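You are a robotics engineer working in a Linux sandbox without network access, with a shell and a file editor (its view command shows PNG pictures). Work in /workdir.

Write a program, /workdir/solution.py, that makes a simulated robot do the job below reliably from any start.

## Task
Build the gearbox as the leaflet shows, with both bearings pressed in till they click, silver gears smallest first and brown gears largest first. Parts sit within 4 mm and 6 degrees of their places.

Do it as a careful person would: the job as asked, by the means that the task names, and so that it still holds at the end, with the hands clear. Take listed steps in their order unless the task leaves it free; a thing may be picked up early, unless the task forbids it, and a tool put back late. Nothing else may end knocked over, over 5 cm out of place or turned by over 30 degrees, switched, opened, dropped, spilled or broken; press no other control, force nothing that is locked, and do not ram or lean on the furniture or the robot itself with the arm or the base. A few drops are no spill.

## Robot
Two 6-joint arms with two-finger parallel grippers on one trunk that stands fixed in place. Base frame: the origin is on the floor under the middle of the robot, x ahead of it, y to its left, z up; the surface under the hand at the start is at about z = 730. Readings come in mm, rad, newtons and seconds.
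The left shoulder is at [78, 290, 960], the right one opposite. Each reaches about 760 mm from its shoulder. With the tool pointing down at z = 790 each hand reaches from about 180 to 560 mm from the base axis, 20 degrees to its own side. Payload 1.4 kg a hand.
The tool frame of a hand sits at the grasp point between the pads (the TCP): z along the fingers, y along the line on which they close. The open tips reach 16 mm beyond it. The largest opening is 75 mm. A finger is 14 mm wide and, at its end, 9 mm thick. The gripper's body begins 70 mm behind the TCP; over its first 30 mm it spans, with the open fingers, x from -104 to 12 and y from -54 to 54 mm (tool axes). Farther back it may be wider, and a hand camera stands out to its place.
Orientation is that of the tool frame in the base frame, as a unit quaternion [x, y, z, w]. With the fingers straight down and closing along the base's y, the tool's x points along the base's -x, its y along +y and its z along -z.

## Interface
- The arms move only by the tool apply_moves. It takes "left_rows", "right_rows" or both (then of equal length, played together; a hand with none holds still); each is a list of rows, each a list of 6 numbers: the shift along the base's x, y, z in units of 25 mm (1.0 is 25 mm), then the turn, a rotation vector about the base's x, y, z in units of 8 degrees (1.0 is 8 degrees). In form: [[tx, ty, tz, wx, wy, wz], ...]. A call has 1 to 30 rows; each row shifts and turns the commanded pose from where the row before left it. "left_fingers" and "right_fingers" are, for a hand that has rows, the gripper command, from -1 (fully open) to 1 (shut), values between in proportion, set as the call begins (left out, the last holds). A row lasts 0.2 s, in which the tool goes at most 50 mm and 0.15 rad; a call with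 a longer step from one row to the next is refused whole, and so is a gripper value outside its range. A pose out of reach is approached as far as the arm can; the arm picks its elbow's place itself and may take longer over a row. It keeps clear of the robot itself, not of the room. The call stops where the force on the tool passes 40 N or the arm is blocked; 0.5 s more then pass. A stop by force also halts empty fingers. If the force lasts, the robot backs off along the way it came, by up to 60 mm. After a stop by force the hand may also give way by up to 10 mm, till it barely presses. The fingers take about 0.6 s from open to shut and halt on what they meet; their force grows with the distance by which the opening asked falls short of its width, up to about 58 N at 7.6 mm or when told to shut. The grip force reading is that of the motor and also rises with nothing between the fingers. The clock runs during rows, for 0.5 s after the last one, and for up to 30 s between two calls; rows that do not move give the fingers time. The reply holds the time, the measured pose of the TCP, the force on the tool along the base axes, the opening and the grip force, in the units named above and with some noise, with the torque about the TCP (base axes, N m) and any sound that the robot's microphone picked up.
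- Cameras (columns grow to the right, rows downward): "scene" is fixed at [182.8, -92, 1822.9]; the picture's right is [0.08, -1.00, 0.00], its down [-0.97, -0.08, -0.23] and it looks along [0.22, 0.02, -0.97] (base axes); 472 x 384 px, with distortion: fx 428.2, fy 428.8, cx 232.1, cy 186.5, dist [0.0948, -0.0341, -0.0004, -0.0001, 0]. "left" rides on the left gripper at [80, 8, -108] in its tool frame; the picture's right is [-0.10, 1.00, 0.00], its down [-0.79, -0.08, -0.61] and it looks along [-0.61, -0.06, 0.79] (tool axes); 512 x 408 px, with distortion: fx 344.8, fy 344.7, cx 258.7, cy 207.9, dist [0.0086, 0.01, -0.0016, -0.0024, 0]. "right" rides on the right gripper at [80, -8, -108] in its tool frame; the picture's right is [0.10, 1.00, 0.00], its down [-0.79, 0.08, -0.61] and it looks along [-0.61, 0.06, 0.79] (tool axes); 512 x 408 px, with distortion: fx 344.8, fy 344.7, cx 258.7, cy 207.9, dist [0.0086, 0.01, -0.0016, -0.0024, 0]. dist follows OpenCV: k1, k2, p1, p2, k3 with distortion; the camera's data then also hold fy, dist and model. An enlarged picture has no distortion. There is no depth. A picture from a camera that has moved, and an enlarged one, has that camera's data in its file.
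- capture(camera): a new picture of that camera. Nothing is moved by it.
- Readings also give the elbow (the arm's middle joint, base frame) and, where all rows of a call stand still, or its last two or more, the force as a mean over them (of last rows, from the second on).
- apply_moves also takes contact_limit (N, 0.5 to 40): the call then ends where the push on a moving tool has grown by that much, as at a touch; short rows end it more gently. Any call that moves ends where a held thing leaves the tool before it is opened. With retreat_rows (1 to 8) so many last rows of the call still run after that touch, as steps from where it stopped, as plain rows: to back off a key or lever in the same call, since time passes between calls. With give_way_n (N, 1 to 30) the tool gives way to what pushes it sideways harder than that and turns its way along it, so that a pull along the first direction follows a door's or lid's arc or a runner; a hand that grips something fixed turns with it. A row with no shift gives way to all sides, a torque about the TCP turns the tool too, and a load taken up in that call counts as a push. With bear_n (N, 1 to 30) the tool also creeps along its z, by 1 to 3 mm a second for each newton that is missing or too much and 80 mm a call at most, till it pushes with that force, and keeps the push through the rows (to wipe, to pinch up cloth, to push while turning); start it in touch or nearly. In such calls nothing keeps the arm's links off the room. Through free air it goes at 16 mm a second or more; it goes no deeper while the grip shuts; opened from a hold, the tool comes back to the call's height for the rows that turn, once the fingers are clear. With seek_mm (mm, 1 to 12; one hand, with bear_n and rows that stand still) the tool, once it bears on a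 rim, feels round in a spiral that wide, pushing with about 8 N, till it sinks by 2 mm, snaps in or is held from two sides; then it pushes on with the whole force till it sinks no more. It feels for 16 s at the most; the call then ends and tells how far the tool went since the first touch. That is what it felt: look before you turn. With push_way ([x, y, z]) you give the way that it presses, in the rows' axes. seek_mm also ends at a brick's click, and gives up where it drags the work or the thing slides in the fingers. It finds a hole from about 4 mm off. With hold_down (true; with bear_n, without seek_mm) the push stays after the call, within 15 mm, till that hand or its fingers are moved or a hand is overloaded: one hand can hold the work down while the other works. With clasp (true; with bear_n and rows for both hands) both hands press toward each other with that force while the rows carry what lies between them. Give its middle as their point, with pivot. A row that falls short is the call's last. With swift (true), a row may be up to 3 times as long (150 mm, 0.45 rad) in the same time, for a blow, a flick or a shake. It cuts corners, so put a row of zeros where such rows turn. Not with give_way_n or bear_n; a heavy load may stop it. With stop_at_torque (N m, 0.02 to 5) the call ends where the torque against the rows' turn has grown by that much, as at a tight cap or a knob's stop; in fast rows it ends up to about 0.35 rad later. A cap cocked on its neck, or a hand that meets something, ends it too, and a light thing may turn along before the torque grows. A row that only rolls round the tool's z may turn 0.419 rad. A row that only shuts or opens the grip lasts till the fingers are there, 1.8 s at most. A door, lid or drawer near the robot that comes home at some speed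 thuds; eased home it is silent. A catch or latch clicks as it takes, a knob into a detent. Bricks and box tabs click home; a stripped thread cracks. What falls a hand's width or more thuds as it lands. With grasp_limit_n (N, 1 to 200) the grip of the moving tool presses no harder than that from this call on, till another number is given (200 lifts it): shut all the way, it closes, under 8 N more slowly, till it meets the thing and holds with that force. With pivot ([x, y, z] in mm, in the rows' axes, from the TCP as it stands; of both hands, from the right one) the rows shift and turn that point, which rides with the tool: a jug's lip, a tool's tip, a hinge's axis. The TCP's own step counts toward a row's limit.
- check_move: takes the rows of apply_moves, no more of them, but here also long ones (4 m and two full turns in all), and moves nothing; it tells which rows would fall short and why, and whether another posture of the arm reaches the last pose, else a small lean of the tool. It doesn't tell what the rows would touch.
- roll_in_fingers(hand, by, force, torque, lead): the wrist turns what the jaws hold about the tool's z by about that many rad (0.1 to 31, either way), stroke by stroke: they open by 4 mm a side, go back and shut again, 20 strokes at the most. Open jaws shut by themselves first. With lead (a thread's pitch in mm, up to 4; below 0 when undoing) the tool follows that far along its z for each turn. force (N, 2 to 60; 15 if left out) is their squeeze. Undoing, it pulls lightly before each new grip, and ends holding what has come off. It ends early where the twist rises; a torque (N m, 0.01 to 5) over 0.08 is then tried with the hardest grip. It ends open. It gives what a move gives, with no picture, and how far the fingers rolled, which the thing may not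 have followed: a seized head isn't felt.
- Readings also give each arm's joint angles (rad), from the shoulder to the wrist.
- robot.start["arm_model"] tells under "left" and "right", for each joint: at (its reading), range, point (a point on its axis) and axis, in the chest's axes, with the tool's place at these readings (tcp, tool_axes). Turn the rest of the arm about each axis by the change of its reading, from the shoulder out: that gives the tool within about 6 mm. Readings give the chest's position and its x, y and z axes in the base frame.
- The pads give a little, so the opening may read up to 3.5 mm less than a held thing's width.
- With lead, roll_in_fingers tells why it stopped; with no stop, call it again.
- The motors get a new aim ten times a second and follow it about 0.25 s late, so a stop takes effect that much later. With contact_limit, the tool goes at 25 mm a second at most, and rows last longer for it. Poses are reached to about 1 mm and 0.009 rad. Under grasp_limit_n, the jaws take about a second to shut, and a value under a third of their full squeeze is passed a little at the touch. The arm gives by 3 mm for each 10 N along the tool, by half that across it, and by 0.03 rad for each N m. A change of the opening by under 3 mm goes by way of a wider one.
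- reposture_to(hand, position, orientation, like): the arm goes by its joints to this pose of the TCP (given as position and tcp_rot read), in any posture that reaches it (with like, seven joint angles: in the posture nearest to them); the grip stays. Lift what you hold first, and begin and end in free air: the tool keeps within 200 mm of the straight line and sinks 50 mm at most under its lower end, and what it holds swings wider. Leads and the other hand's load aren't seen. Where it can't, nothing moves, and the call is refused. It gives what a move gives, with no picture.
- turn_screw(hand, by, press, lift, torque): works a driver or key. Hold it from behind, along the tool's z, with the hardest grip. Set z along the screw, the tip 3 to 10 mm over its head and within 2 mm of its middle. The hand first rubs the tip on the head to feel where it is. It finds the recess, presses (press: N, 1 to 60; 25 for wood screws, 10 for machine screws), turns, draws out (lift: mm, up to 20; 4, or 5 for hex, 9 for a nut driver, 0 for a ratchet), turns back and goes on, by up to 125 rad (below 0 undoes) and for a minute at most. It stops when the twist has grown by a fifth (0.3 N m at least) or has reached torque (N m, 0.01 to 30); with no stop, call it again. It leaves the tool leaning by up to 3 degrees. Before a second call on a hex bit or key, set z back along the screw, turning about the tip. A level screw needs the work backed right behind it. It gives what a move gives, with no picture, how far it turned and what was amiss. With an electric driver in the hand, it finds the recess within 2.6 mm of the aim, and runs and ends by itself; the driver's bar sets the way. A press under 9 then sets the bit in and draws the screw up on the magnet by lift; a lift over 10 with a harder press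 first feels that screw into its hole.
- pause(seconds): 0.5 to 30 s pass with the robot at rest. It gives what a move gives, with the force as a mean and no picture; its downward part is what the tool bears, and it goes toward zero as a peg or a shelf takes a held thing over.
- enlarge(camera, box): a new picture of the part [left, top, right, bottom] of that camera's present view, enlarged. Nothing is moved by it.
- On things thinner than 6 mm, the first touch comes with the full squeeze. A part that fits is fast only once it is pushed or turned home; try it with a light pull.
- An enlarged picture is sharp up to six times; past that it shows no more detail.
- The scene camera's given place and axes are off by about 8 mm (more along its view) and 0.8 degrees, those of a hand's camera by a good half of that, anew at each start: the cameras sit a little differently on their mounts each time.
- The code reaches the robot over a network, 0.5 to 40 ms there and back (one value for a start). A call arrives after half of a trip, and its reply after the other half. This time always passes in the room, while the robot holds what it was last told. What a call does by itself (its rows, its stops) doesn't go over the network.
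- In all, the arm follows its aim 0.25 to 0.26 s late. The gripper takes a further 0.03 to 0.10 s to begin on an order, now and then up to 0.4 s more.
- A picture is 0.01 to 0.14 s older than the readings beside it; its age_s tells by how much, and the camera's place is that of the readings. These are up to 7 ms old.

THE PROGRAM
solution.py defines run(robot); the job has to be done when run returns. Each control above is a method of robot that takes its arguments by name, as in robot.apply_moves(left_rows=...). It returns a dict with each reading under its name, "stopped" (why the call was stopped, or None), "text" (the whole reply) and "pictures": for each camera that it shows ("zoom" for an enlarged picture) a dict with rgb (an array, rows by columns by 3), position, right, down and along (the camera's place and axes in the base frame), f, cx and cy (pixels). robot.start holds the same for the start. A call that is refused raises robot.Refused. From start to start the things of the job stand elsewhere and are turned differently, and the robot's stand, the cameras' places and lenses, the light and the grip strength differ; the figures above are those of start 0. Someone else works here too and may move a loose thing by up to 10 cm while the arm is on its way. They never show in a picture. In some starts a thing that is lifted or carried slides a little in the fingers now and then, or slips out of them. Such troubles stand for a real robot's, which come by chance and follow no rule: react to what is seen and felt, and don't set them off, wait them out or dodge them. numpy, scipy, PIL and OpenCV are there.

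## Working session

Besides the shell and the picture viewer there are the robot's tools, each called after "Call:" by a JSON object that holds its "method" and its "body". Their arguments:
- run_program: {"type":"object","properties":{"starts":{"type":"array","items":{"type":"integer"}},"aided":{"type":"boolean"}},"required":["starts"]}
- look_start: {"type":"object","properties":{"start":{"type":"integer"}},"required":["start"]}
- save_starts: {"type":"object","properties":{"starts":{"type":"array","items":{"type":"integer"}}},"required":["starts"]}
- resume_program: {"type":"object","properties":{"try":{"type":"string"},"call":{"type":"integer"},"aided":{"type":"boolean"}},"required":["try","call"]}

Start 0 reads:
time: 0.0
left_position: [300.5, 144.2, 984.0]
left_tcp_rot: [0.004, 1.0, -0.005, 0.001]
left_force: [-0.7, -1.3, -0.2]
left_wrist_torque: [-0.03, 0.0, -0.01]
left_width: 75.3
left_gripper_force: 0.0
left_joint angles: [0.499, 0.197, 0.0, 1.593, 1.344, 1.562, 0.49]
left_elbow: [120.6, 265.3, 1220.2]
right_position: [273.0, -448.1, 982.6]
right_tcp_rot: [0.004, 1.0, -0.002, -0.001]
right_force: [0.7, -0.4, 0.3]
right_wrist_torque: [-0.02, -0.01, -0.01]
right_width: 74.9
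right_gripper_force: 0.2
right_joint angles: [-0.52, 0.093, 0.0, 1.716, 1.333, 1.578, -0.511]
right_elbow: [101.9, -321.7, 1223.1]
chest position: [0.6, 0.8, 960.4]
chest axes: [[1.0, 0.0004, 0.0], [-0.0004, 1.0, 0.0], [0.0, 0.0, 1.0]]
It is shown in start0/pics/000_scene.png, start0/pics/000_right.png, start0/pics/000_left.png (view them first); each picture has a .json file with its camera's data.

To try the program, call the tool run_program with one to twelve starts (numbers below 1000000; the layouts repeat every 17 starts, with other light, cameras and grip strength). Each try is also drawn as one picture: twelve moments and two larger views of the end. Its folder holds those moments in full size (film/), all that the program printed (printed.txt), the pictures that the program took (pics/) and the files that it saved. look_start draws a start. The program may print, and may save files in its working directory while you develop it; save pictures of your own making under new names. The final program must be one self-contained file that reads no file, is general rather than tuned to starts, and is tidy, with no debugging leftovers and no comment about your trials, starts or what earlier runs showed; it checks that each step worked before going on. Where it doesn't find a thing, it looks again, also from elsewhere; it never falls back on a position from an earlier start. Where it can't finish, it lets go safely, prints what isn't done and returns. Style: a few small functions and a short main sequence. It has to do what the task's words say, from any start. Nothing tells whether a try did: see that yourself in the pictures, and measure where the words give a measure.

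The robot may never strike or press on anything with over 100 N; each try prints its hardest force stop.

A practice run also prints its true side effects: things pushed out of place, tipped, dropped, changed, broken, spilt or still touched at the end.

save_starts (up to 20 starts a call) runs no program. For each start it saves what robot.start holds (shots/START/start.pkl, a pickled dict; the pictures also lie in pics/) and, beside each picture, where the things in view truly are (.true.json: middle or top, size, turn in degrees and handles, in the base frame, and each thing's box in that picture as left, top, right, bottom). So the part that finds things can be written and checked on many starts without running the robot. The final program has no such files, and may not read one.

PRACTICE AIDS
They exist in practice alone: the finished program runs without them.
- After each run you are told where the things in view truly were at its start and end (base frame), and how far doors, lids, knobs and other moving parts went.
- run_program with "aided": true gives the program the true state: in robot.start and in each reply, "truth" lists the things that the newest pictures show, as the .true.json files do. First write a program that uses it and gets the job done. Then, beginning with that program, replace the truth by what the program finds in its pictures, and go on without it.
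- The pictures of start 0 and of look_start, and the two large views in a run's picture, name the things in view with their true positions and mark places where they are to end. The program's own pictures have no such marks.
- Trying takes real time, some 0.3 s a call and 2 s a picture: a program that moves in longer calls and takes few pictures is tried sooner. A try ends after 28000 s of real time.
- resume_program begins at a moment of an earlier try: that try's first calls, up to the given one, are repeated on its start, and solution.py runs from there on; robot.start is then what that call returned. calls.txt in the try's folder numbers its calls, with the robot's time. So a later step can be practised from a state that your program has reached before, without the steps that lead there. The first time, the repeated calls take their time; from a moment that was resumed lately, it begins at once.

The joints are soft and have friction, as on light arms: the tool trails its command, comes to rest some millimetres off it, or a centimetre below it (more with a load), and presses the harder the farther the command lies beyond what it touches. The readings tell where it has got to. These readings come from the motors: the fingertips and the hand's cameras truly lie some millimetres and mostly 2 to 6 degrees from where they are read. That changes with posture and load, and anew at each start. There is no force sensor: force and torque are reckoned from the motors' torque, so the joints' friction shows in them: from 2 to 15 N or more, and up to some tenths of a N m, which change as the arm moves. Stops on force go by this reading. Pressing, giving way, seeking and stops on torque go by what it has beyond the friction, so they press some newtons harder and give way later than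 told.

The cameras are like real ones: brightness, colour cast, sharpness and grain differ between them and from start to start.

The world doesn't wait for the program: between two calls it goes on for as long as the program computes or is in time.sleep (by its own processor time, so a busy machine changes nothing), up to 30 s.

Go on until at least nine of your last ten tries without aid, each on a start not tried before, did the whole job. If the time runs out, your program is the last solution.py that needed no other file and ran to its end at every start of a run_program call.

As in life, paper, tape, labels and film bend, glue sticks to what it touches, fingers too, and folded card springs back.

```bash
cd /workdir; ls -laR . | head -50; cat start0/pics/*.json; nproc; free -g
```

```text
.:
total 16
drwxr-xr-x  4 agent agent 4096 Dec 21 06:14 .
drwxr-xr-x 22 root  root  4096 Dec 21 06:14 ..
drwxr-xr-x  2 agent agent 4096 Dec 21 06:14 pics
drwxr-xr-x  3 agent agent 4096 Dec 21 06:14 start0

./pics:
total 8
drwxr-xr-x 2 agent agent 4096 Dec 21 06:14 .
drwxr-xr-x 4 agent agent 4096 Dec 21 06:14 ..

./start0:
total 12
drwxr-xr-x 3 agent agent 4096 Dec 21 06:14 .
drwxr-xr-x 4 agent agent 4096 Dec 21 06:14 ..
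drwxr-xr-x 2 agent agent 4096 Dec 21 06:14 pics

./start0/pics:
total 852
drwxr-xr-x 2 agent agent   4096 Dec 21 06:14 .
drwxr-xr-x 3 agent agent   4096 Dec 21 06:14 ..
-rw-r--r-- 1 agent agent    274 Jan  1  1970 000_left.json
-rw-r--r-- 1 agent agent 290965 Jan  1  1970 000_left.png
-rw-r--r-- 1 agent agent    273 Jan  1  1970 000_right.json
-rw-r--r-- 1 agent agent 263916 Jan  1  1970 000_right.png
-rw-r--r-- 1 agent agent    275 Jan  1  1970 000_scene.json
-rw-r--r-- 1 agent agent 289653 Jan  1  1970 000_scene.png
{"position": [220.9, 153.6, 1091.7], "right": [0.1043, 0.9945, -0.0103], "down": [0.7861, -0.0761, 0.6134], "along": [0.6093, -0.072, -0.7897], "f": 344.8, "cx": 258.7, "cy": 207.9, "fy": 344.7, "dist": [0.0086, 0.01, -0.0016, -0.0024, 0], "model": "radial", "age_s": 0.114}{"position": [192.1, -452.9, 1091.9], "right": [-0.0886, 0.996, -0.004], "down": [0.7903, 0.0728, 0.6085], "along": [0.6064, 0.0508, -0.7936], "f": 344.8, "cx": 258.7, "cy": 207.9, "fy": 344.7, "dist": [0.0086, 0.01, -0.0016, -0.0024, 0], "model": "radial", "age_s": 0.093}{"position": [182.8, -92.0, 1822.9], "right": [0.0822, -0.9966, 0.0], "down": [-0.971, -0.0801, -0.2251], "along": [0.2243, 0.0185, -0.9743], "f": 428.2, "cx": 232.1, "cy": 186.5, "fy": 428.8, "dist": [0.0948, -0.0341, -0.0004, -0.0001, 0], "model": "radial", "age_s": 0.121}2
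               total        used        free      shared  buff/cache   available
Mem:               3           0           3           0           0           3
Swap:              0           0           0
```

View /workdir/start0/pics/000_scene.png

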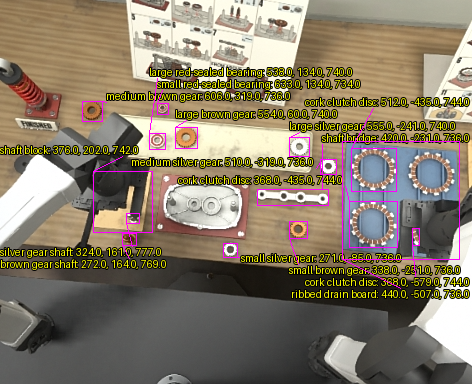

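View /workdir/start0/pics/000_right.png

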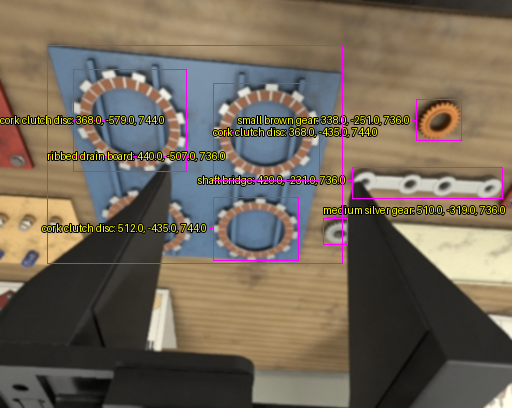

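View /workdir/start0/pics/000_left.png

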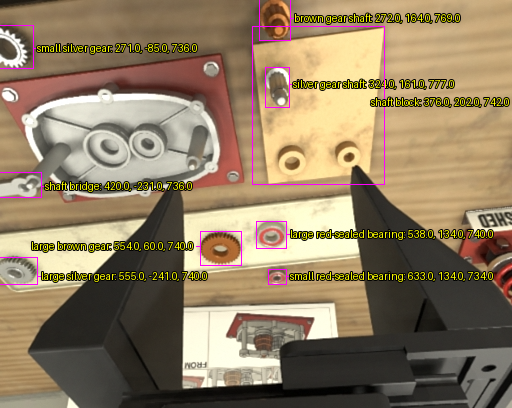

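Call:
{"method": "save_starts", "body": {"starts": [0,1,2,3,4,5,6,7,8,9,10,11,12,13,14,15,16]}}

```text
shots/0: start.pkl, pics/000_scene.true.json, pics/000_right.true.json, pics/000_left.true.json
shots/1: start.pkl, pics/000_scene.true.json, pics/000_right.true.json, pics/000_left.true.json
shots/2: start.pkl, pics/000_scene.true.json, pics/000_right.true.json, pics/000_left.true.json
shots/3: start.pkl, pics/000_scene.true.json, pics/000_right.true.json, pics/000_left.true.json
shots/4: start.pkl, pics/000_scene.true.json, pics/000_right.true.json, pics/000_left.true.json
shots/5: start.pkl, pics/000_scene.true.json, pics/000_right.true.json, pics/000_left.true.json
shots/6: start.pkl, pics/000_scene.true.json, pics/000_right.true.json, pics/000_left.true.json
shots/7: start.pkl, pics/000_scene.true.json, pics/000_right.true.json, pics/000_left.true.json
shots/8: start.pkl, pics/000_scene.true.json, pics/000_right.true.json, pics/000_left.true.json
shots/9: start.pkl, pics/000_scene.true.json, pics/000_right.true.json, pics/000_left.true.json
shots/10: start.pkl, pics/000_scene.true.json, pics/000_right.true.json, pics/000_left.true.json
shots/11: start.pkl, pics/000_scene.true.json, pics/000_right.true.json, pics/000_left.true.json
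shots/12: start.pkl, pics/000_scene.true.json, pics/000_right.true.json, pics/000_left.true.json
shots/13: start.pkl, pics/000_scene.true.json, pics/000_right.true.json, pics/000_left.true.json
shots/14: start.pkl, pics/000_scene.true.json, pics/000_right.true.json, pics/000_left.true.json
shots/15: start.pkl, pics/000_scene.true.json, pics/000_right.true.json, pics/000_left.true.json
shots/16: start.pkl, pics/000_scene.true.json, pics/000_right.true.json, pics/000_left.true.json
```

Call:
{"method": "look_start", "body": {"start": 1}}

```text
time: 0.0
left_position: [269.9, 54.2, 983.2]
left_tcp_rot: [0.004, 1.0, 0.0, 0.004]
left_force: [0.3, 1.2, 0.4]
left_wrist_torque: [0.0, -0.01, -0.03]
left_width: 75.0
left_gripper_force: 0.2
left_joint angles: [0.773, 0.307, 0.0, 1.454, 1.374, 1.578, 0.766]
left_elbow: [130.9, 231.3, 1211.9]
right_position: [318.3, -234.0, 983.2]
right_tcp_rot: [-0.005, 1.0, 0.005, 0.002]
right_force: [0.1, 0.2, -0.2]
right_wrist_torque: [0.0, 0.02, -0.05]
right_width: 74.9
right_gripper_force: 0.0
right_joint angles: [0.211, 0.134, 0.0, 1.669, 1.333, 1.564, 0.201]
right_elbow: [114.1, -286.6, 1223.2]
chest position: [-0.4, 0.4, 959.7]
chest axes: [[1.0, 0.0, 0.0], [0.0, 1.0, 0.0], [0.0, 0.0, 1.0]]
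pictures: runs/002_start1/pics/000_scene.png, runs/002_start1/pics/000_right.png, runs/002_start1/pics/000_left.png
```

```bash
cd /workdir; cat shots/0/pics/000_scene.true.json; echo; ls shots/0/pics; python3 -c "
import pickle
d=pickle.load(open('shots/0/start.pkl','rb'))
for k,v in d.items():
    if k!='pictures': print(k, v)
print({k:list(v.keys()) for k,v in d['pictures'].items()})
"; python3 -c "import cv2, scipy, numpy, sys; print(cv2.__version__, scipy.__version__, numpy.__version__, sys.version)"; pip list 2>/dev/null; which gcc g++ cc
```

```text
{"time_s": 0.0, "things": [{"name": "silver gear shaft", "centre": [324.0, 161.0, 777.0], "size": [23.0, 23.0, 78.0], "yaw": -79.0, "tilt": 0, "foot_top_z": [738.0, 816.0], "box": [126, 213, 139, 223]}, {"name": "small silver gear", "centre": [271.0, -85.0, 736.0], "size": [31.0, 31.0, 13.0], "yaw": -106.0, "tilt": 0, "foot_top_z": [730.0, 743.0], "box": [223, 243, 237, 257]}, {"name": "medium silver gear", "centre": [510.0, -319.0, 736.0], "size": [37.0, 37.0, 13.0], "yaw": 180.0, "tilt": 0, "foot_top_z": [730.0, 743.0], "box": [320, 159, 336, 174]}, {"name": "large silver gear", "centre": [555.0, -241.0, 740.0], "size": [45.0, 45.0, 13.0], "yaw": -61.0, "tilt": 0, "foot_top_z": [734.0, 747.0], "box": [289, 137, 309, 156]}, {"name": "brown gear shaft", "centre": [272.0, 164.0, 769.0], "size": [27.0, 27.0, 78.0], "yaw": -168.0, "tilt": 0, "foot_top_z": [730.0, 808.0], "box": [122, 233, 136, 245]}, {"name": "large brown gear", "centre": [554.0, 60.0, 740.0], "size": [53.0, 53.0, 13.0], "yaw": -5.0, "tilt": 0, "foot_top_z": [734.0, 747.0], "box": [175, 127, 197, 148]}, {"name": "medium brown gear", "centre": [606.0, 319.0, 736.0], "size": [47.0, 47.0, 13.0], "yaw": -103.0, "tilt": 0, "foot_top_z": [730.0, 743.0], "box":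 [82, 101, 102, 121]}, {"name": "small brown gear", "centre": [338.0, -251.0, 736.0], "size": [39.0, 39.0, 13.0], "yaw": -164.0, "tilt": 0, "foot_top_z": [730.0, 743.0], "box": [289, 221, 307, 238]}, {"name": "shaft bridge", "centre": [420.0, -231.0, 736.0], "size": [184.0, 28.0, 12.0], "yaw": -89.0, "tilt": 0, "foot_top_z": [730.0, 742.0], "box": [257, 189, 328, 205]}, {"name": "small red-sealed bearing", "centre": [633.0, 134.0, 734.0], "size": [28.0, 28.0, 8.0], "yaw": -151.0, "tilt": 0, "foot_top_z": [730.0, 738.0], "box": [157, 103, 168, 114]}, {"name": "large red-sealed bearing", "centre": [538.0, 134.0, 740.0], "size": [40.0, 40.0, 12.0], "yaw": 179.0, "tilt": 0, "foot_top_z": [734.0, 746.0], "box": [149, 133, 165, 149]}, {"name": "cork clutch disc", "centre": [368.0, -435.0, 744.0], "size": [114.0, 114.0, 3.0], "yaw": -90.0, "tilt": 0, "foot_top_z": [743.0, 746.0], "box": [349, 201, 397, 247]}, {"name": "shaft block", "centre": [376.0, 202.0, 742.0], "size": [124.0, 160.0, 24.0], "yaw": -91.0, "tilt": 0, "foot_top_z": [730.0, 754.0], "box": [93, 171, 152, 232]}, {"name": "cork clutch disc", "centre": [368.0, -579.0, 744.0], "size": [114.0, 114.0, 3.0], "yaw": -76.0, "tilt": 0, "foot_top_z": [743.0, 746.0], "box": [412, 228, 419, 245]}, {"name": "ribbed drain board", "centre": [440.0, -507.0, 736.0], "size": [284.0, 284.0, 13.0], "yaw": -90.0, "tilt": 0, "foot_top_z": [730.0, 743.0], "box": [342, 141, 459, 259]}, {"name": "cork clutch disc", "centre": [512.0, -435.0, 744.0], "size": [114.0, 114.0, 3.0], "yaw": -62.0, "tilt": 0, "foot_top_z": [743.0, 746.0], "box": [351, 148, 396, 191]}]}
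000_left.json
000_left.png
000_left.true.json
000_right.json
000_right.png
000_right.true.json
000_scene.json
000_scene.png
000_scene.true.json
stopped None
text time: 0.0
left_position: [300.5, 144.2, 984.0]
left_tcp_rot: [0.004, 1.0, -0.005, 0.001]
left_force: [-0.7, -1.3, -0.2]
left_wrist_torque: [-0.03, 0.0, -0.01]
left_width: 75.3
left_gripper_force: 0.0
left_joint angles: [0.499, 0.197, 0.0, 1.593, 1.344, 1.562, 0.49]
left_elbow: [120.6, 265.3, 1220.2]
right_position: [273.0, -448.1, 982.6]
right_tcp_rot: [0.004, 1.0, -0.002, -0.001]
right_force: [0.7, -0.4, 0.3]
right_wrist_torque: [-0.02, -0.01, -0.01]
right_width: 74.9
right_gripper_force: 0.2
right_joint angles: [-0.52, 0.093, 0.0, 1.716, 1.333, 1.578, -0.511]
right_elbow: [101.9, -321.7, 1223.1]
chest position: [0.6, 0.8, 960.4]
chest axes: [[1.0, 0.0004, 0.0], [-0.0004, 1.0, 0.0], [0.0, 0.0, 1.0]]
time 0.0
left_position [300.5, 144.2, 984.0]
left_tcp_rot [0.004, 1.0, -0.005, 0.001]
left_force [-0.7, -1.3, -0.2]
left_wrist_torque [-0.03, 0.0, -0.01]
left_width 75.3
left_gripper_force 0.0
left_joint angles [0.499, 0.197, 0.0, 1.593, 1.344, 1.562, 0.49]
left_elbow [120.6, 265.3, 1220.2]
right_position [273.0, -448.1, 982.6]
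right_tcp_rot [0.004, 1.0, -0.002, -0.001]
right_force [0.7, -0.4, 0.3]
right_wrist_torque [-0.02, -0.01, -0.01]
right_width 74.9
right_gripper_force 0.2
right_joint angles [-0.52, 0.093, 0.0, 1.716, 1.333, 1.578, -0.511]
right_elbow [101.9, -321.7, 1223.1]
chest position [0.6, 0.8, 960.4]
chest axes [[1.0, 0.0004, 0.0], [-0.0004, 1.0, 0.0], [0.0, 0.0, 1.0]]
{'scene': ['position', 'right', 'down', 'along', 'f', 'cx', 'cy', 'fy', 'dist', 'model', 'age_s', 'rgb'], 'right': ['position', 'right', 'down', 'along', 'f', 'cx', 'cy', 'fy', 'dist', 'model', 'age_s', 'rgb'], 'left': ['position', 'right', 'down', 'along', 'f', 'cx', 'cy', 'fy', 'dist', 'model', 'age_s', 'rgb']}
4.12.0 1.16.1 2.3.5 3.13.15 (main, Aug  5 2026, 12:25:43) [GCC 15.3.0]which: no gcc in (/usr/local/sbin:/usr/local/bin:/usr/sbin:/usr/bin:/sbin:/bin)
which: no g++ in (/usr/local/sbin:/usr/local/bin:/usr/sbin:/usr/bin:/sbin:/bin)
which: no cc in (/usr/local/sbin:/usr/local/bin:/usr/sbin:/usr/bin:/sbin:/bin)
```

View /workdir/runs/002_start1/pics/000_scene.png

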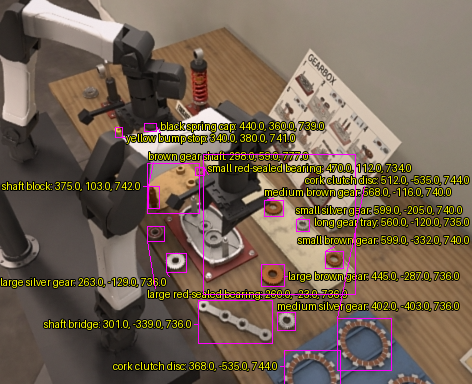

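```bash
cd /workdir; mkdir -p dev; cat > dev/mont.py <<'E'
import pickle, numpy as np, cv2
ims=[]
for s in range(17):
    d=pickle.load(open(f'shots/{s}/start.pkl','rb'))
    p=d['pictures']['scene']
    print(s, p['rgb'].shape, p['position'], p['along'], p['f'], p['dist'], d['left_position'], d['right_position'], d['chest position'], d['chest axes'][0])
    im=p['rgb'][:,:,::-1].copy()
    im=cv2.resize(im,(590,480),interpolation=cv2.INTER_CUBIC)
    cv2.putText(im,str(s),(5,25),0,0.8,(0,255,255),2)
    ims.append(im)
ims.append(np.zeros_like(ims[0]))
for k in range(3):
    cv2.imwrite(f'dev/m{k}.png',np.vstack([np.hstack(ims[k*6:k*6+3]),np.hstack(ims[k*6+3:k*6+6])]))
E
python3 dev/mont.py; python3 -c "
import pickle
d=pickle.load(open('shots/0/start.pkl','rb'))
print(d.keys()); print(d.get('arm_model'))"
```

```text
0 (384, 472, 3) [ 182.8  -92.  1822.9] [ 0.2243  0.0185 -0.9743] 428.2 [ 0.0948 -0.0341 -0.0004 -0.0001  0.    ] [300.5, 144.2, 984.0] [273.0, -448.1, 982.6] [0.6, 0.8, 960.4] [1.0, 0.0004, 0.0]
1 (384, 472, 3) [  -6.6 -811.7 1805. ] [ 0.3603  0.5662 -0.7414] 516.4 [ 0.0948 -0.0341 -0.0004 -0.0001  0.    ] [269.9, 54.2, 983.2] [318.3, -234.0, 983.2] [-0.4, 0.4, 959.7] [1.0, 0.0, 0.0]
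2 (384, 472, 3) [  25.5  776.5 1363.4] [ 0.3233 -0.7507 -0.5761] 432.0 [ 0.0948 -0.0341 -0.0004 -0.0001  0.    ] [303.6, 256.9, 983.5] [272.9, -32.9, 983.1] [-0.2, -0.4, 960.2] [1.0, 0.0004, 0.0]
3 (384, 472, 3) [ 113.9  -74.2 1805.2] [ 0.238   0.0579 -0.9695] 408.8 [ 0.0948 -0.0341 -0.0004 -0.0001  0.    ] [218.1, 501.9, 1010.0] [290.4, -409.4, 984.2] [0.4, -0.0, 960.7] [1.0, 0.0004, 0.0]
4 (384, 472, 3) [ 225.2  766.4 1409.1] [ 0.0955 -0.7574 -0.6459] 418.3 [ 0.0948 -0.0341 -0.0004 -0.0001  0.    ] [323.3, 226.7, 984.1] [291.2, -408.7, 981.9] [1.1, -0.4, 960.1] [1.0, 0.0, 0.0]
5 (384, 472, 3) [ 192.2  331.3 1786.1] [ 0.1091 -0.3491 -0.9307] 436.3 [ 0.0948 -0.0341 -0.0004 -0.0001  0.    ] [285.4, 420.4, 981.4] [290.3, -166.6, 1014.2] [0.4, -0.1, 959.4] [1.0, 0.0, 0.0]
6 (384, 472, 3) [ 307.8  742.5 1418.7] [ 0.0929 -0.7484 -0.6567] 429.4 [ 0.0948 -0.0341 -0.0004 -0.0001  0.    ] [256.9, 91.9, 1021.0] [318.6, -104.6, 982.9] [-0.3, -0.7, 959.7] [1.0, 0.0004, 0.0]
7 (384, 472, 3) [  87.3 -488.1 1541.9] [ 0.392   0.5176 -0.7605] 370.2 [ 0.0948 -0.0341 -0.0004 -0.0001  0.    ] [281.6, 184.4, 1010.5] [268.0, -64.0, 984.1] [1.1, 0.3, 959.7] [1.0, 0.0004, 0.0]
8 (384, 472, 3) [ 382.6 -644.2 1622.6] [ 0.1001  0.6276 -0.7721] 452.0 [ 0.0948 -0.0341 -0.0004 -0.0001  0.    ] [319.7, 101.6, 984.0] [244.4, -482.1, 982.8] [0.0, -0.3, 960.2] [1.0, 0.0004, 0.0]
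9 (384, 472, 3) [  83.2 -745.3 1386.5] [ 0.3107  0.7473 -0.5874] 418.9 [ 0.0948 -0.0341 -0.0004 -0.0001  0.    ] [316.2, 106.4, 983.9] [342.1, -199.8, 982.4] [-0.4, 0.3, 960.7] [1.0, 0.0, 0.0]
10 (384, 472, 3) [  11.6  310.7 2081.8] [ 0.3068 -0.2806 -0.9095] 516.4 [ 0.0948 -0.0341 -0.0004 -0.0001  0.    ] [300.0, 389.9, 980.9] [345.5, -283.1, 982.8] [-1.6, 1.4, 961.0] [1.0, 0.0, 0.0]
11 (384, 472, 3) [ 286.7  636.2 1649.2] [ 0.181  -0.5999 -0.7794] 508.5 [ 0.0948 -0.0341 -0.0004 -0.0001  0.    ] [259.7, 459.5, 982.9] [295.5, -155.1, 983.0] [0.1, -0.0, 960.5] [1.0, 0.0004, 0.0]
12 (384, 472, 3) [ 125.2 -931.8 1811.2] [ 0.198   0.67   -0.7155] 516.4 [ 0.0948 -0.0341 -0.0004 -0.0001  0.    ] [315.5, 112.3, 984.2] [260.7, -461.7, 983.0] [-0.3, -0.2, 960.2] [1.0, 0.0004, 0.0]
13 (384, 472, 3) [ 297.   670.1 1398.4] [ 0.1938 -0.7622 -0.6176] 459.5 [ 0.0948 -0.0341 -0.0004 -0.0001  0.    ] [307.5, 129.4, 1004.6] [308.3, -126.7, 983.9] [0.6, -1.2, 960.2] [1.0, 0.0004, 0.0]
14 (384, 472, 3) [ 153.5  679.  1420.3] [ 0.1806 -0.7285 -0.6608] 414.1 [ 0.0948 -0.0341 -0.0004 -0.0001  0.    ] [313.7, 114.4, 984.2] [288.3, -167.2, 1028.7] [-0.7, 0.5, 960.8] [1.0, 0.0, 0.0]
15 (384, 472, 3) [ 262.9  756.2 1335.1] [ 0.1585 -0.8044 -0.5725] 430.3 [ 0.0948 -0.0341 -0.0004 -0.0001  0.    ] [265.0, 66.9, 1018.0] [340.9, -200.6, 983.1] [-1.1, 0.3, 959.4] [1.0, 0.0, 0.0]
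16 (384, 472, 3) [  -4.1 -746.6 1484.9] [ 0.4097  0.615  -0.6737] 453.3 [ 0.0948 -0.0341 -0.0004 -0.0001  0.    ] [263.9, 74.9, 982.8] [340.3, -200.2, 983.6] [-0.5, -0.5, 959.6] [1.0, 0.0, 0.0]
dict_keys(['stopped', 'text', 'time', 'left_position', 'left_tcp_rot', 'left_force', 'left_wrist_torque', 'left_width', 'left_gripper_force', 'left_joint angles', 'left_elbow', 'right_position', 'right_tcp_rot', 'right_force', 'right_wrist_torque', 'right_width', 'right_gripper_force', 'right_joint angles', 'right_elbow', 'chest position', 'chest axes', 'pictures'])
None
```

View /workdir/dev/m0.png

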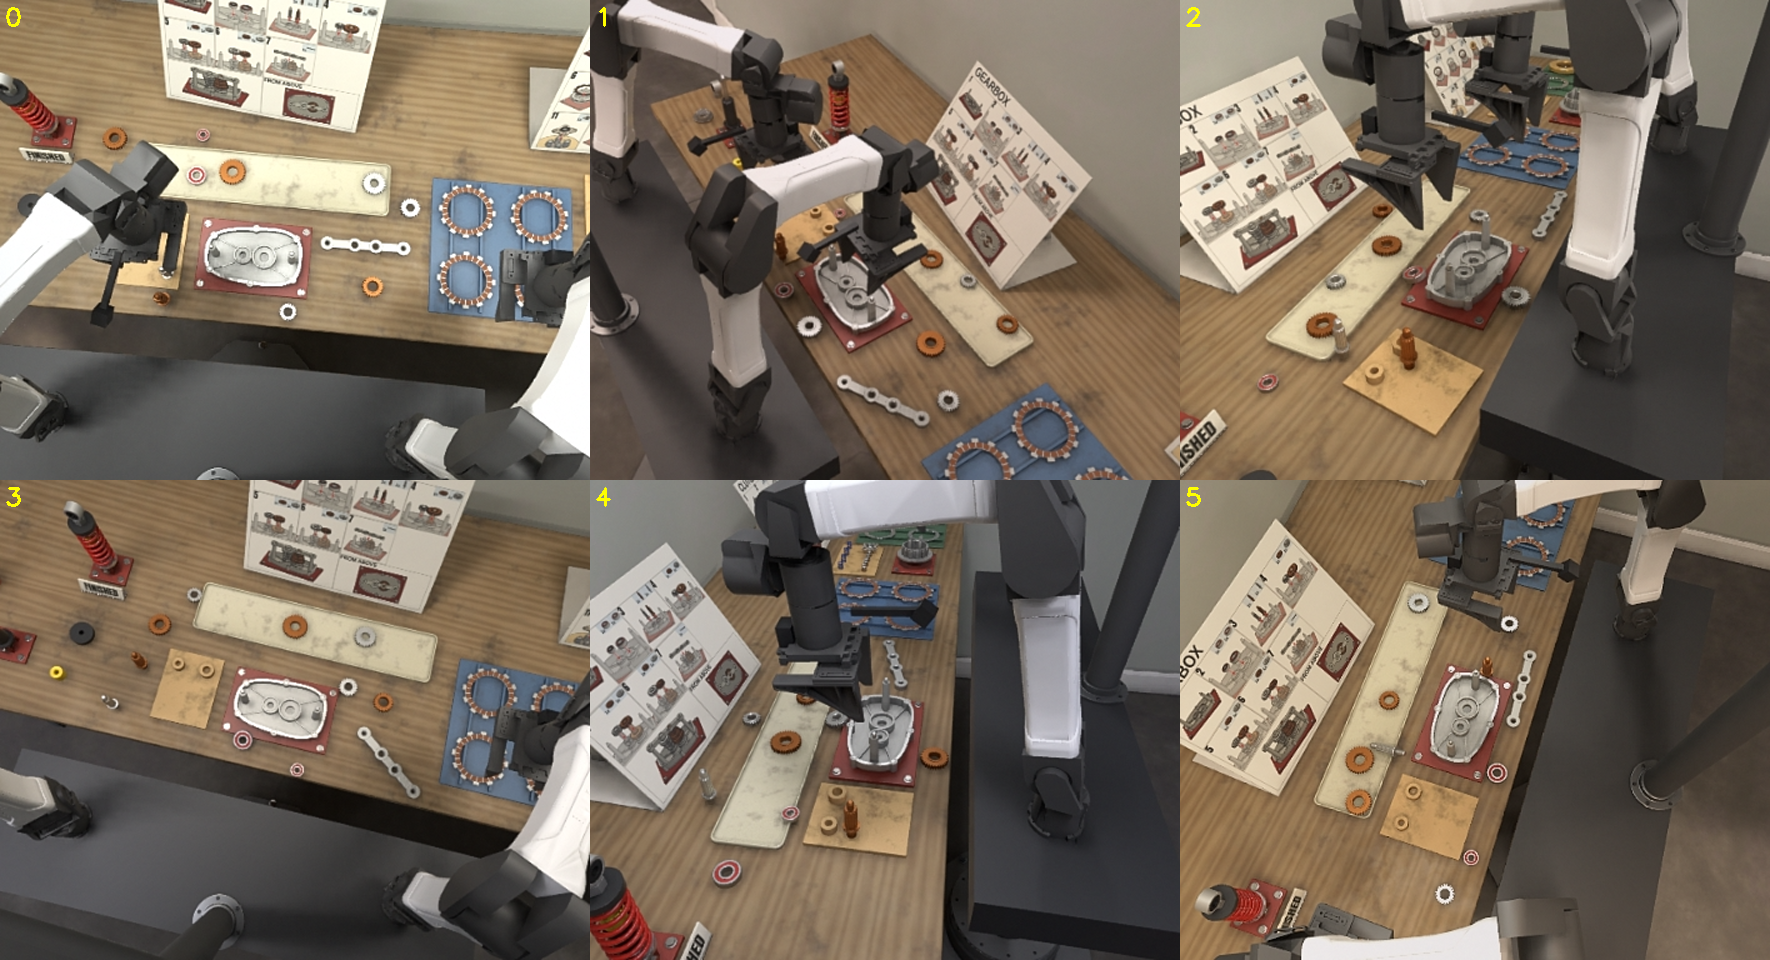

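View /workdir/dev/m1.png

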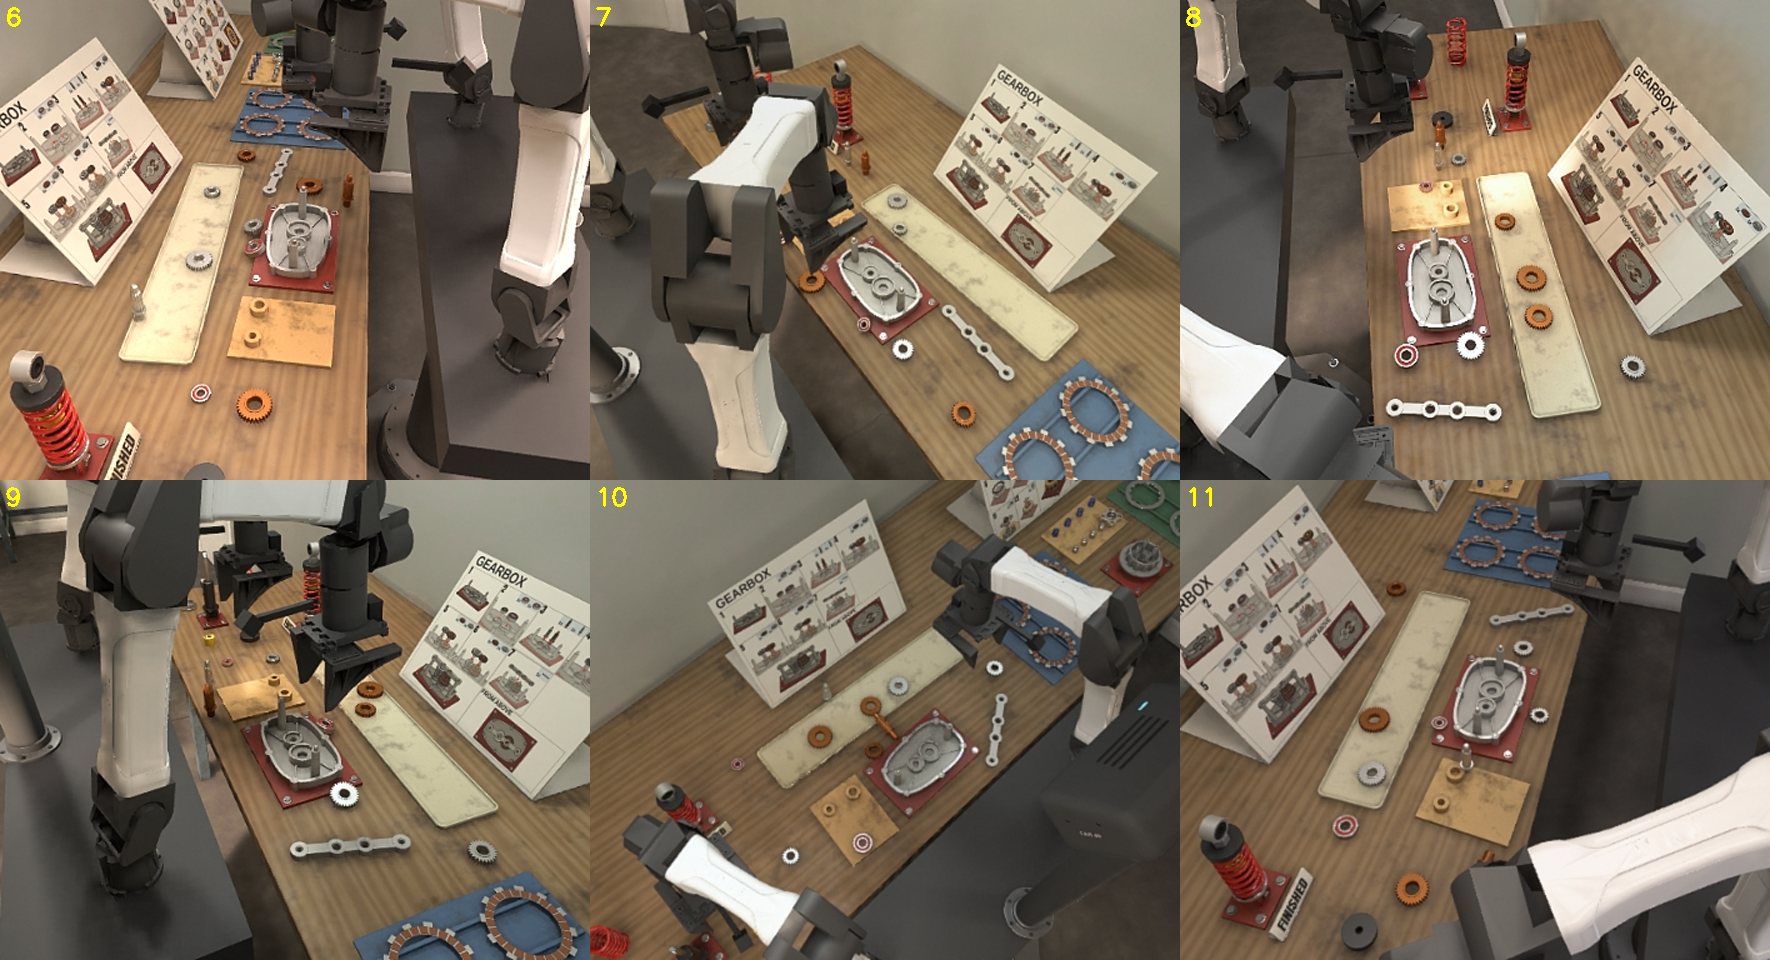

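View /workdir/dev/m2.png

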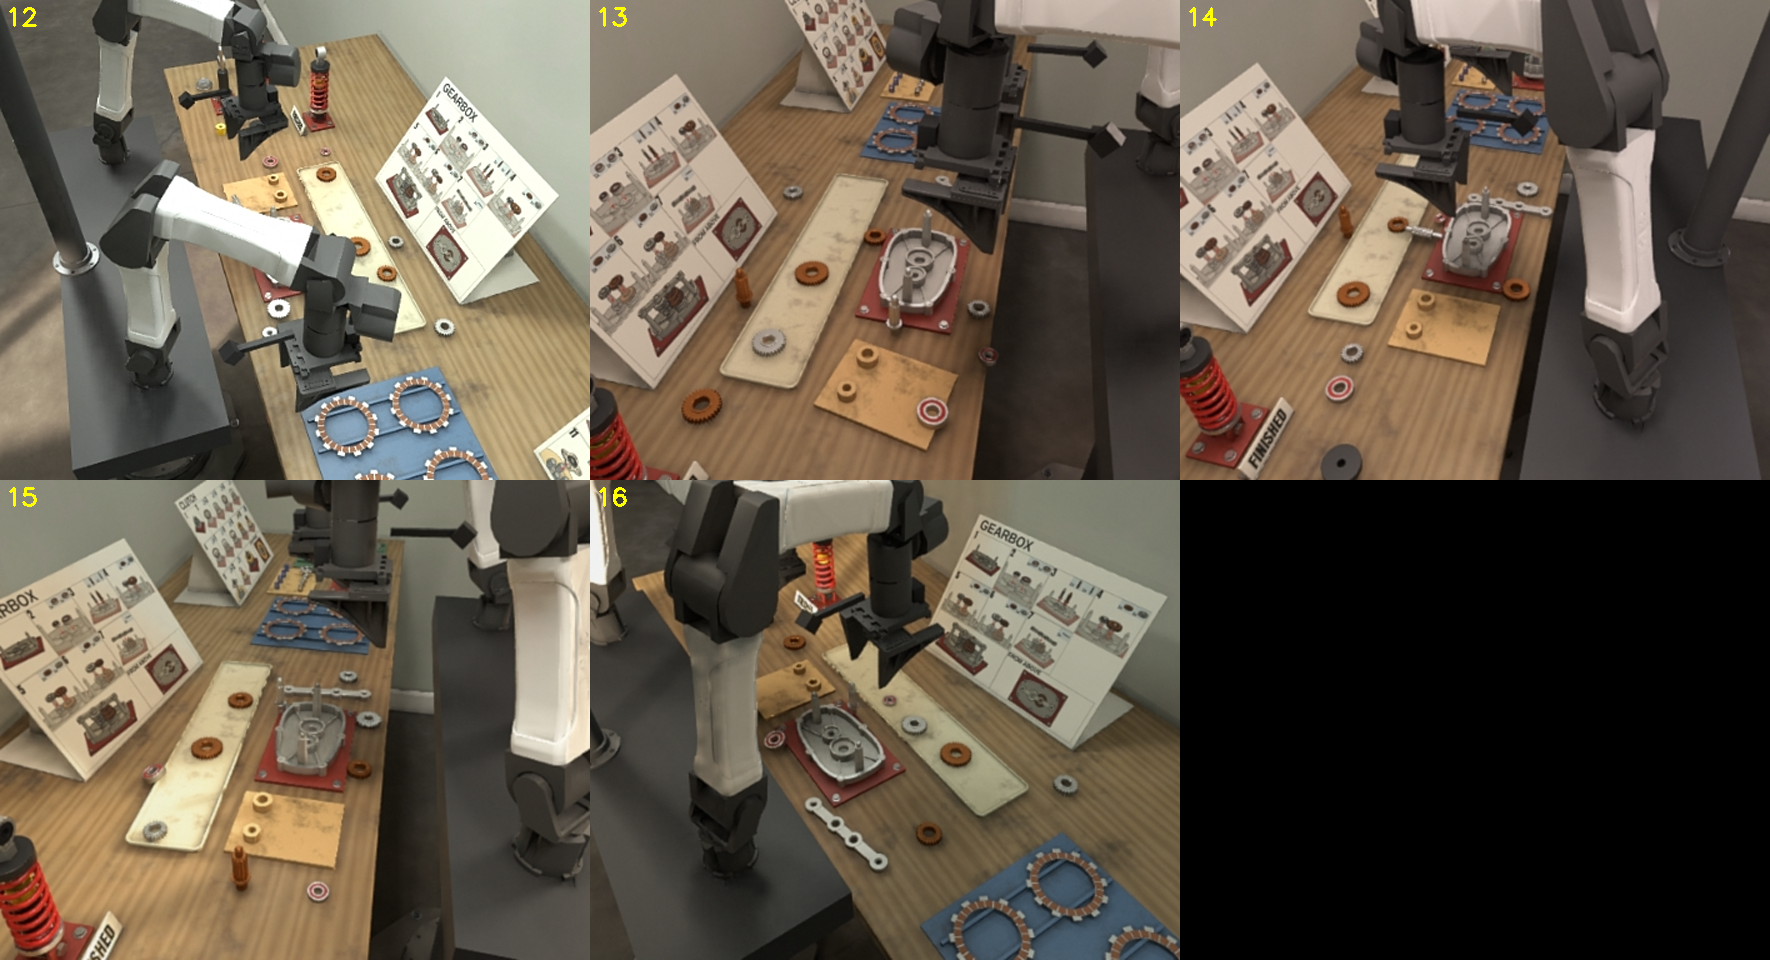

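```bash
cd /workdir; cat > dev/truths.py <<'E'
import json
names=set()
for s in range(17):
    T={}
    for c in ('scene','left','right'):
        for t in json.load(open(f'shots/{s}/pics/000_{c}.true.json'))['things']:
            T[t['name']]=t
    print('---',s)
    out=[]
    for n in sorted(T):
        t=T[n]; names.add(n)
        if any(k in n for k in('gear','bearing','shaft')):
            out.append(f"{n.replace(' gear','').replace('red-sealed ','')[:14]}:{[int(x) for x in t['centre']]}"+(f" yaw{int(t['yaw'])}" if 'bridge' in n or t['tilt'] else '')+(f" TILT{t['tilt']}" if t['tilt'] else ''))
    print('; '.join(out))
print(names)
E
python3 dev/truths.py
cat > solution.py <<'E'
import numpy as np, pickle
def run(robot):
    print(robot.start.keys())
    print(robot.start.get('arm_model'))
    print(robot.start.get('truth'))
    print([m for m in dir(robot) if not m.startswith('_')])
    r=robot.enlarge(camera='scene', box=[120,0,320,120])
    print(r.keys(), r['text'], {k:v for k,v in r['pictures']['zoom'].items() if k!='rgb'}, r['pictures']['zoom']['rgb'].shape)
    r=robot.enlarge(camera='scene', box=[150,165,255,245])
    r=robot.enlarge(camera='left', box=[10,50,250,210])
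    r=robot.enlarge(camera='left', box=[70,100,190,190])
    r=robot.enlarge(camera='left', box=[230,0,350,130])
    r=robot.enlarge(camera='left', box=[190,200,310,290])
    r=robot.enlarge(camera='right', box=[350,90,512,230])
    r=robot.apply_moves(left_rows=[[0,0,0,0,0,0]])
    print(r.keys(), r['text'], r['pictures'].keys())
E
```

```text
--- 0
brown shaft:[272, 164, 769]; large brown:[554, 60, 740]; large bearing:[538, 134, 740]; large silver:[555, -241, 740]; medium brown:[606, 319, 736]; medium silver:[510, -319, 736]; shaft block:[376, 202, 742]; shaft bridge:[420, -231, 736] yaw-89; silver shaft:[324, 161, 777]; small brown:[338, -251, 736]; small bearing:[633, 134, 734]; small silver:[271, -85, 736]
--- 1
brown shaft:[298, 59, 777]; large brown:[445, -287, 736]; large bearing:[260, -23, 736]; large silver:[263, -129, 736]; long tray:[560, -120, 735]; medium brown:[568, -116, 740]; medium silver:[402, -403, 736]; shaft block:[375, 103, 742]; shaft bridge:[301, -339, 736] yaw121; small brown:[599, -332, 740]; small bearing:[470, 112, 734]; small silver:[599, -205, 740]
--- 2
brown shaft:[319, 325, 777]; large brown:[500, 86, 740]; large bearing:[411, 141, 741] yaw-100 TILT16; large silver:[227, 121, 736]; long tray:[495, 95, 735]; medium brown:[484, 307, 740]; medium silver:[381, -83, 736]; shaft block:[304, 337, 742]; shaft bridge:[248, -149, 736] yaw-90; silver shaft:[422, 342, 769]; small brown:[574, -20, 736]; small bearing:[489, 427, 734]; small silver:[527, 212, 740]
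--- 3
brown shaft:[402, 313, 769]; large brown:[568, 8, 740]; large bearing:[291, 56, 741] yaw-79 TILT17; large silver:[580, -150, 740]; medium brown:[503, 304, 736]; medium silver:[458, -138, 736]; shaft bridge:[316, -253, 736] yaw-128; silver shaft:[300, 343, 769]; small brown:[442, -219, 736]; small bearing:[255, -70, 734]; small silver:[590, 248, 736]
--- 4
brown shaft:[338, 275, 777]; large brown:[495, 90, 740]; large bearing:[503, 365, 736]; large silver:[414, 11, 740] yaw16 TILT13; medium brown:[220, 88, 736]; medium silver:[475, -135, 740]; shaft block:[329, 238, 742]; shaft bridge:[327, -198, 736] yaw-73; silver shaft:[579, 237, 769]; small brown:[490, -46, 740]; small bearing:[440, 254, 744]; small silver:[580, 32, 736]
--- 5
brown shaft:[311, -167, 777]; large brown:[495, 92, 740]; large bearing:[226, 32, 736]; large silver:[510, -290, 740]; long tray:[498, -71, 735]; medium brown:[465, 172, 740]; medium silver:[301, -304, 736]; shaft bridge:[231, -162, 736] yaw93; silver shaft:[450, 55, 746] yaw74 TILT101; small brown:[487, -47, 740]; small bearing:[225, 203, 734]; small silver:[250, 279, 736]
--- 6
brown shaft:[288, -148, 769]; large brown:[371, -196, 736]; large bearing:[454, 24, 743] yaw70 TILT22; large silver:[548, 68, 740]; long tray:[571, 20, 735]; medium brown:[398, 342, 736]; medium silver:[467, -42, 739] yaw-34 TILT13; shaft block:[375, 203, 742]; shaft bridge:[445, -245, 736] yaw-97; silver shaft:[609, 208, 773]; small brown:[528, -297, 736]; small bearing:[478, 333, 734]; small silver:[573, -141, 740]
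--- 7
brown shaft:[615, 242, 769]; large brown:[321, 36, 736]; large bearing:[330, 178, 741] yaw74 TILT14; large silver:[611, 108, 740]; long tray:[606, -108, 735]; medium brown:[490, 273, 736]; medium silver:[374, -203, 736]; shaft block:[425, 153, 742]; shaft bridge:[497, -273, 736] yaw-92; silver shaft:[599, 296, 769]; small brown:[383, -356, 736]; small bearing:[347, -117, 741] yaw-105 TILT33; small silver:[559, 34, 740]
--- 8
brown shaft:[474, 328, 769]; large brown:[597, -65, 740]; large bearing:[351, -188, 740] yaw45 TILT13; large silver:[461, -186, 740] yaw-59 TILT12; medium brown:[591, -148, 740]; medium silver:[724, -264, 736]; shaft block:[425, 153, 742]; shaft bridge:[401, -289, 736] yaw-12; silver shaft:[461, 260, 769]; small brown:[575, 79, 740]; small bearing:[427, 199, 742]; small silver:[508, 276, 736]
--- 9
brown shaft:[261, 135, 769]; large brown:[600, 73, 740]; large bearing:[456, -4, 742] yaw-115 TILT20; large silver:[404, -186, 740] yaw-54 TILT12; long tray:[571, -38, 735]; medium brown:[560, 161, 740]; medium silver:[540, -367, 736]; shaft block:[375, 153, 742]; shaft bridge:[364, -285, 736] yaw-17; silver shaft:[285, 224, 769]; small brown:[555, 13, 740]; small bearing:[352, 318, 734]; small silver:[456, 287, 736]
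--- 10
brown shaft:[441, -100, 746] yaw-134 TILT79; large brown:[525, 26, 740]; large bearing:[277, 120, 744]; large silver:[496, -194, 740]; medium brown:[502, -111, 740]; medium silver:[375, -395, 736]; shaft bridge:[263, -281, 736] yaw-55; silver shaft:[588, -52, 769]; small brown:[416, -41, 740] yaw19 TILT13; small bearing:[601, 202, 734]; small silver:[361, 247, 736]
--- 11
brown shaft:[397, 229, 742] yaw13 TILT94; large brown:[666, -8, 740]; large bearing:[629, 209, 736]; large silver:[625, 104, 740]; long tray:[645, -105, 735]; medium brown:[490, 278, 736]; medium silver:[446, -264, 736]; shaft block:[444, 103, 742]; shaft bridge:[452, -364, 736] yaw29; silver shaft:[471, 53, 777]; small brown:[757, -365, 736]; small bearing:[548, -31, 742]; small silver:[377, -103, 736]
--- 12
brown shaft:[389, -117, 777]; large brown:[543, -34, 740]; large bearing:[433, 313, 736]; large silver:[324, -149, 736]; medium brown:[555, 221, 740]; medium silver:[632, -290, 736]; shaft block:[375, 203, 742]; shaft bridge:[365, -220, 736] yaw-14; silver shaft:[313, 171, 748] yaw-3 TILT94; small brown:[575, -127, 740]; small bearing:[584, 313, 734]; small silver:[631, -44, 736]
--- 13
brown shaft:[675, 78, 769]; large brown:[596, -10, 740]; large bearing:[350, 209, 744]; large silver:[604, 148, 740]; long tray:[596, -55, 735]; medium brown:[647, 267, 736]; medium silver:[718, -234, 736]; shaft block:[417, 182, 742]; shaft bridge:[389, -289, 736] yaw125; silver shaft:[433, 76, 769]; small brown:[520, -136, 736]; small bearing:[291, 87, 734]; small silver:[315, 0, 736]
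--- 14
brown shaft:[577, -16, 769]; gearbox leafle:[731, 38, 863]; large brown:[499, 132, 740]; large bearing:[442, 307, 736]; large silver:[257, -256, 736]; long tray:[509, -81, 735]; medium brown:[226, 48, 736]; medium silver:[490, -226, 740]; shaft block:[325, 153, 742]; shaft bridge:[285, -189, 736] yaw177; silver shaft:[430, -49, 747] yaw-111 TILT86; small brown:[490, -65, 740]; small bearing:[413, -108, 738] yaw-180 TILT18; small silver:[451, 245, 736]
--- 15
brown shaft:[414, 315, 769]; large brown:[551, 51, 740]; large bearing:[615, 134, 743] yaw-47 TILT22; large silver:[276, -94, 736]; long tray:[552, 6, 735]; medium brown:[534, -108, 740]; medium silver:[331, -247, 736]; shaft block:[375, 203, 742]; shaft bridge:[370, -175, 736] yaw-175; silver shaft:[447, -87, 777]; small brown:[280, 52, 736]; small bearing:[311, 307, 734]; small silver:[563, 252, 740]
--- 16
brown shaft:[229, 81, 769]; large brown:[493, -244, 740]; large bearing:[235, -28, 741] yaw-145 TILT14; large silver:[475, -140, 740]; long tray:[495, -105, 735]; medium brown:[411, 238, 736]; medium silver:[606, -402, 736]; shaft block:[325, 103, 742]; shaft bridge:[238, -276, 736] yaw101; silver shaft:[398, -43, 777]; small brown:[350, -353, 736]; small bearing:[478, -52, 738]; small silver:[289, 252, 736]
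{'shaft block', 'gearbox leaflet', 'cork clutch disc', 'medium brown gear', 'shaft bridge', 'small silver gear', 'medium silver gear', 'ribbed drain board', 'large brown gear', 'spring collar', 'small brown gear', 'small red-sealed bearing', 'large silver gear', 'large red-sealed bearing', 'brown gear shaft', 'black spring cap', 'long gear tray', 'silver gear shaft', 'yellow bump stop', 'red shock spring'}
```

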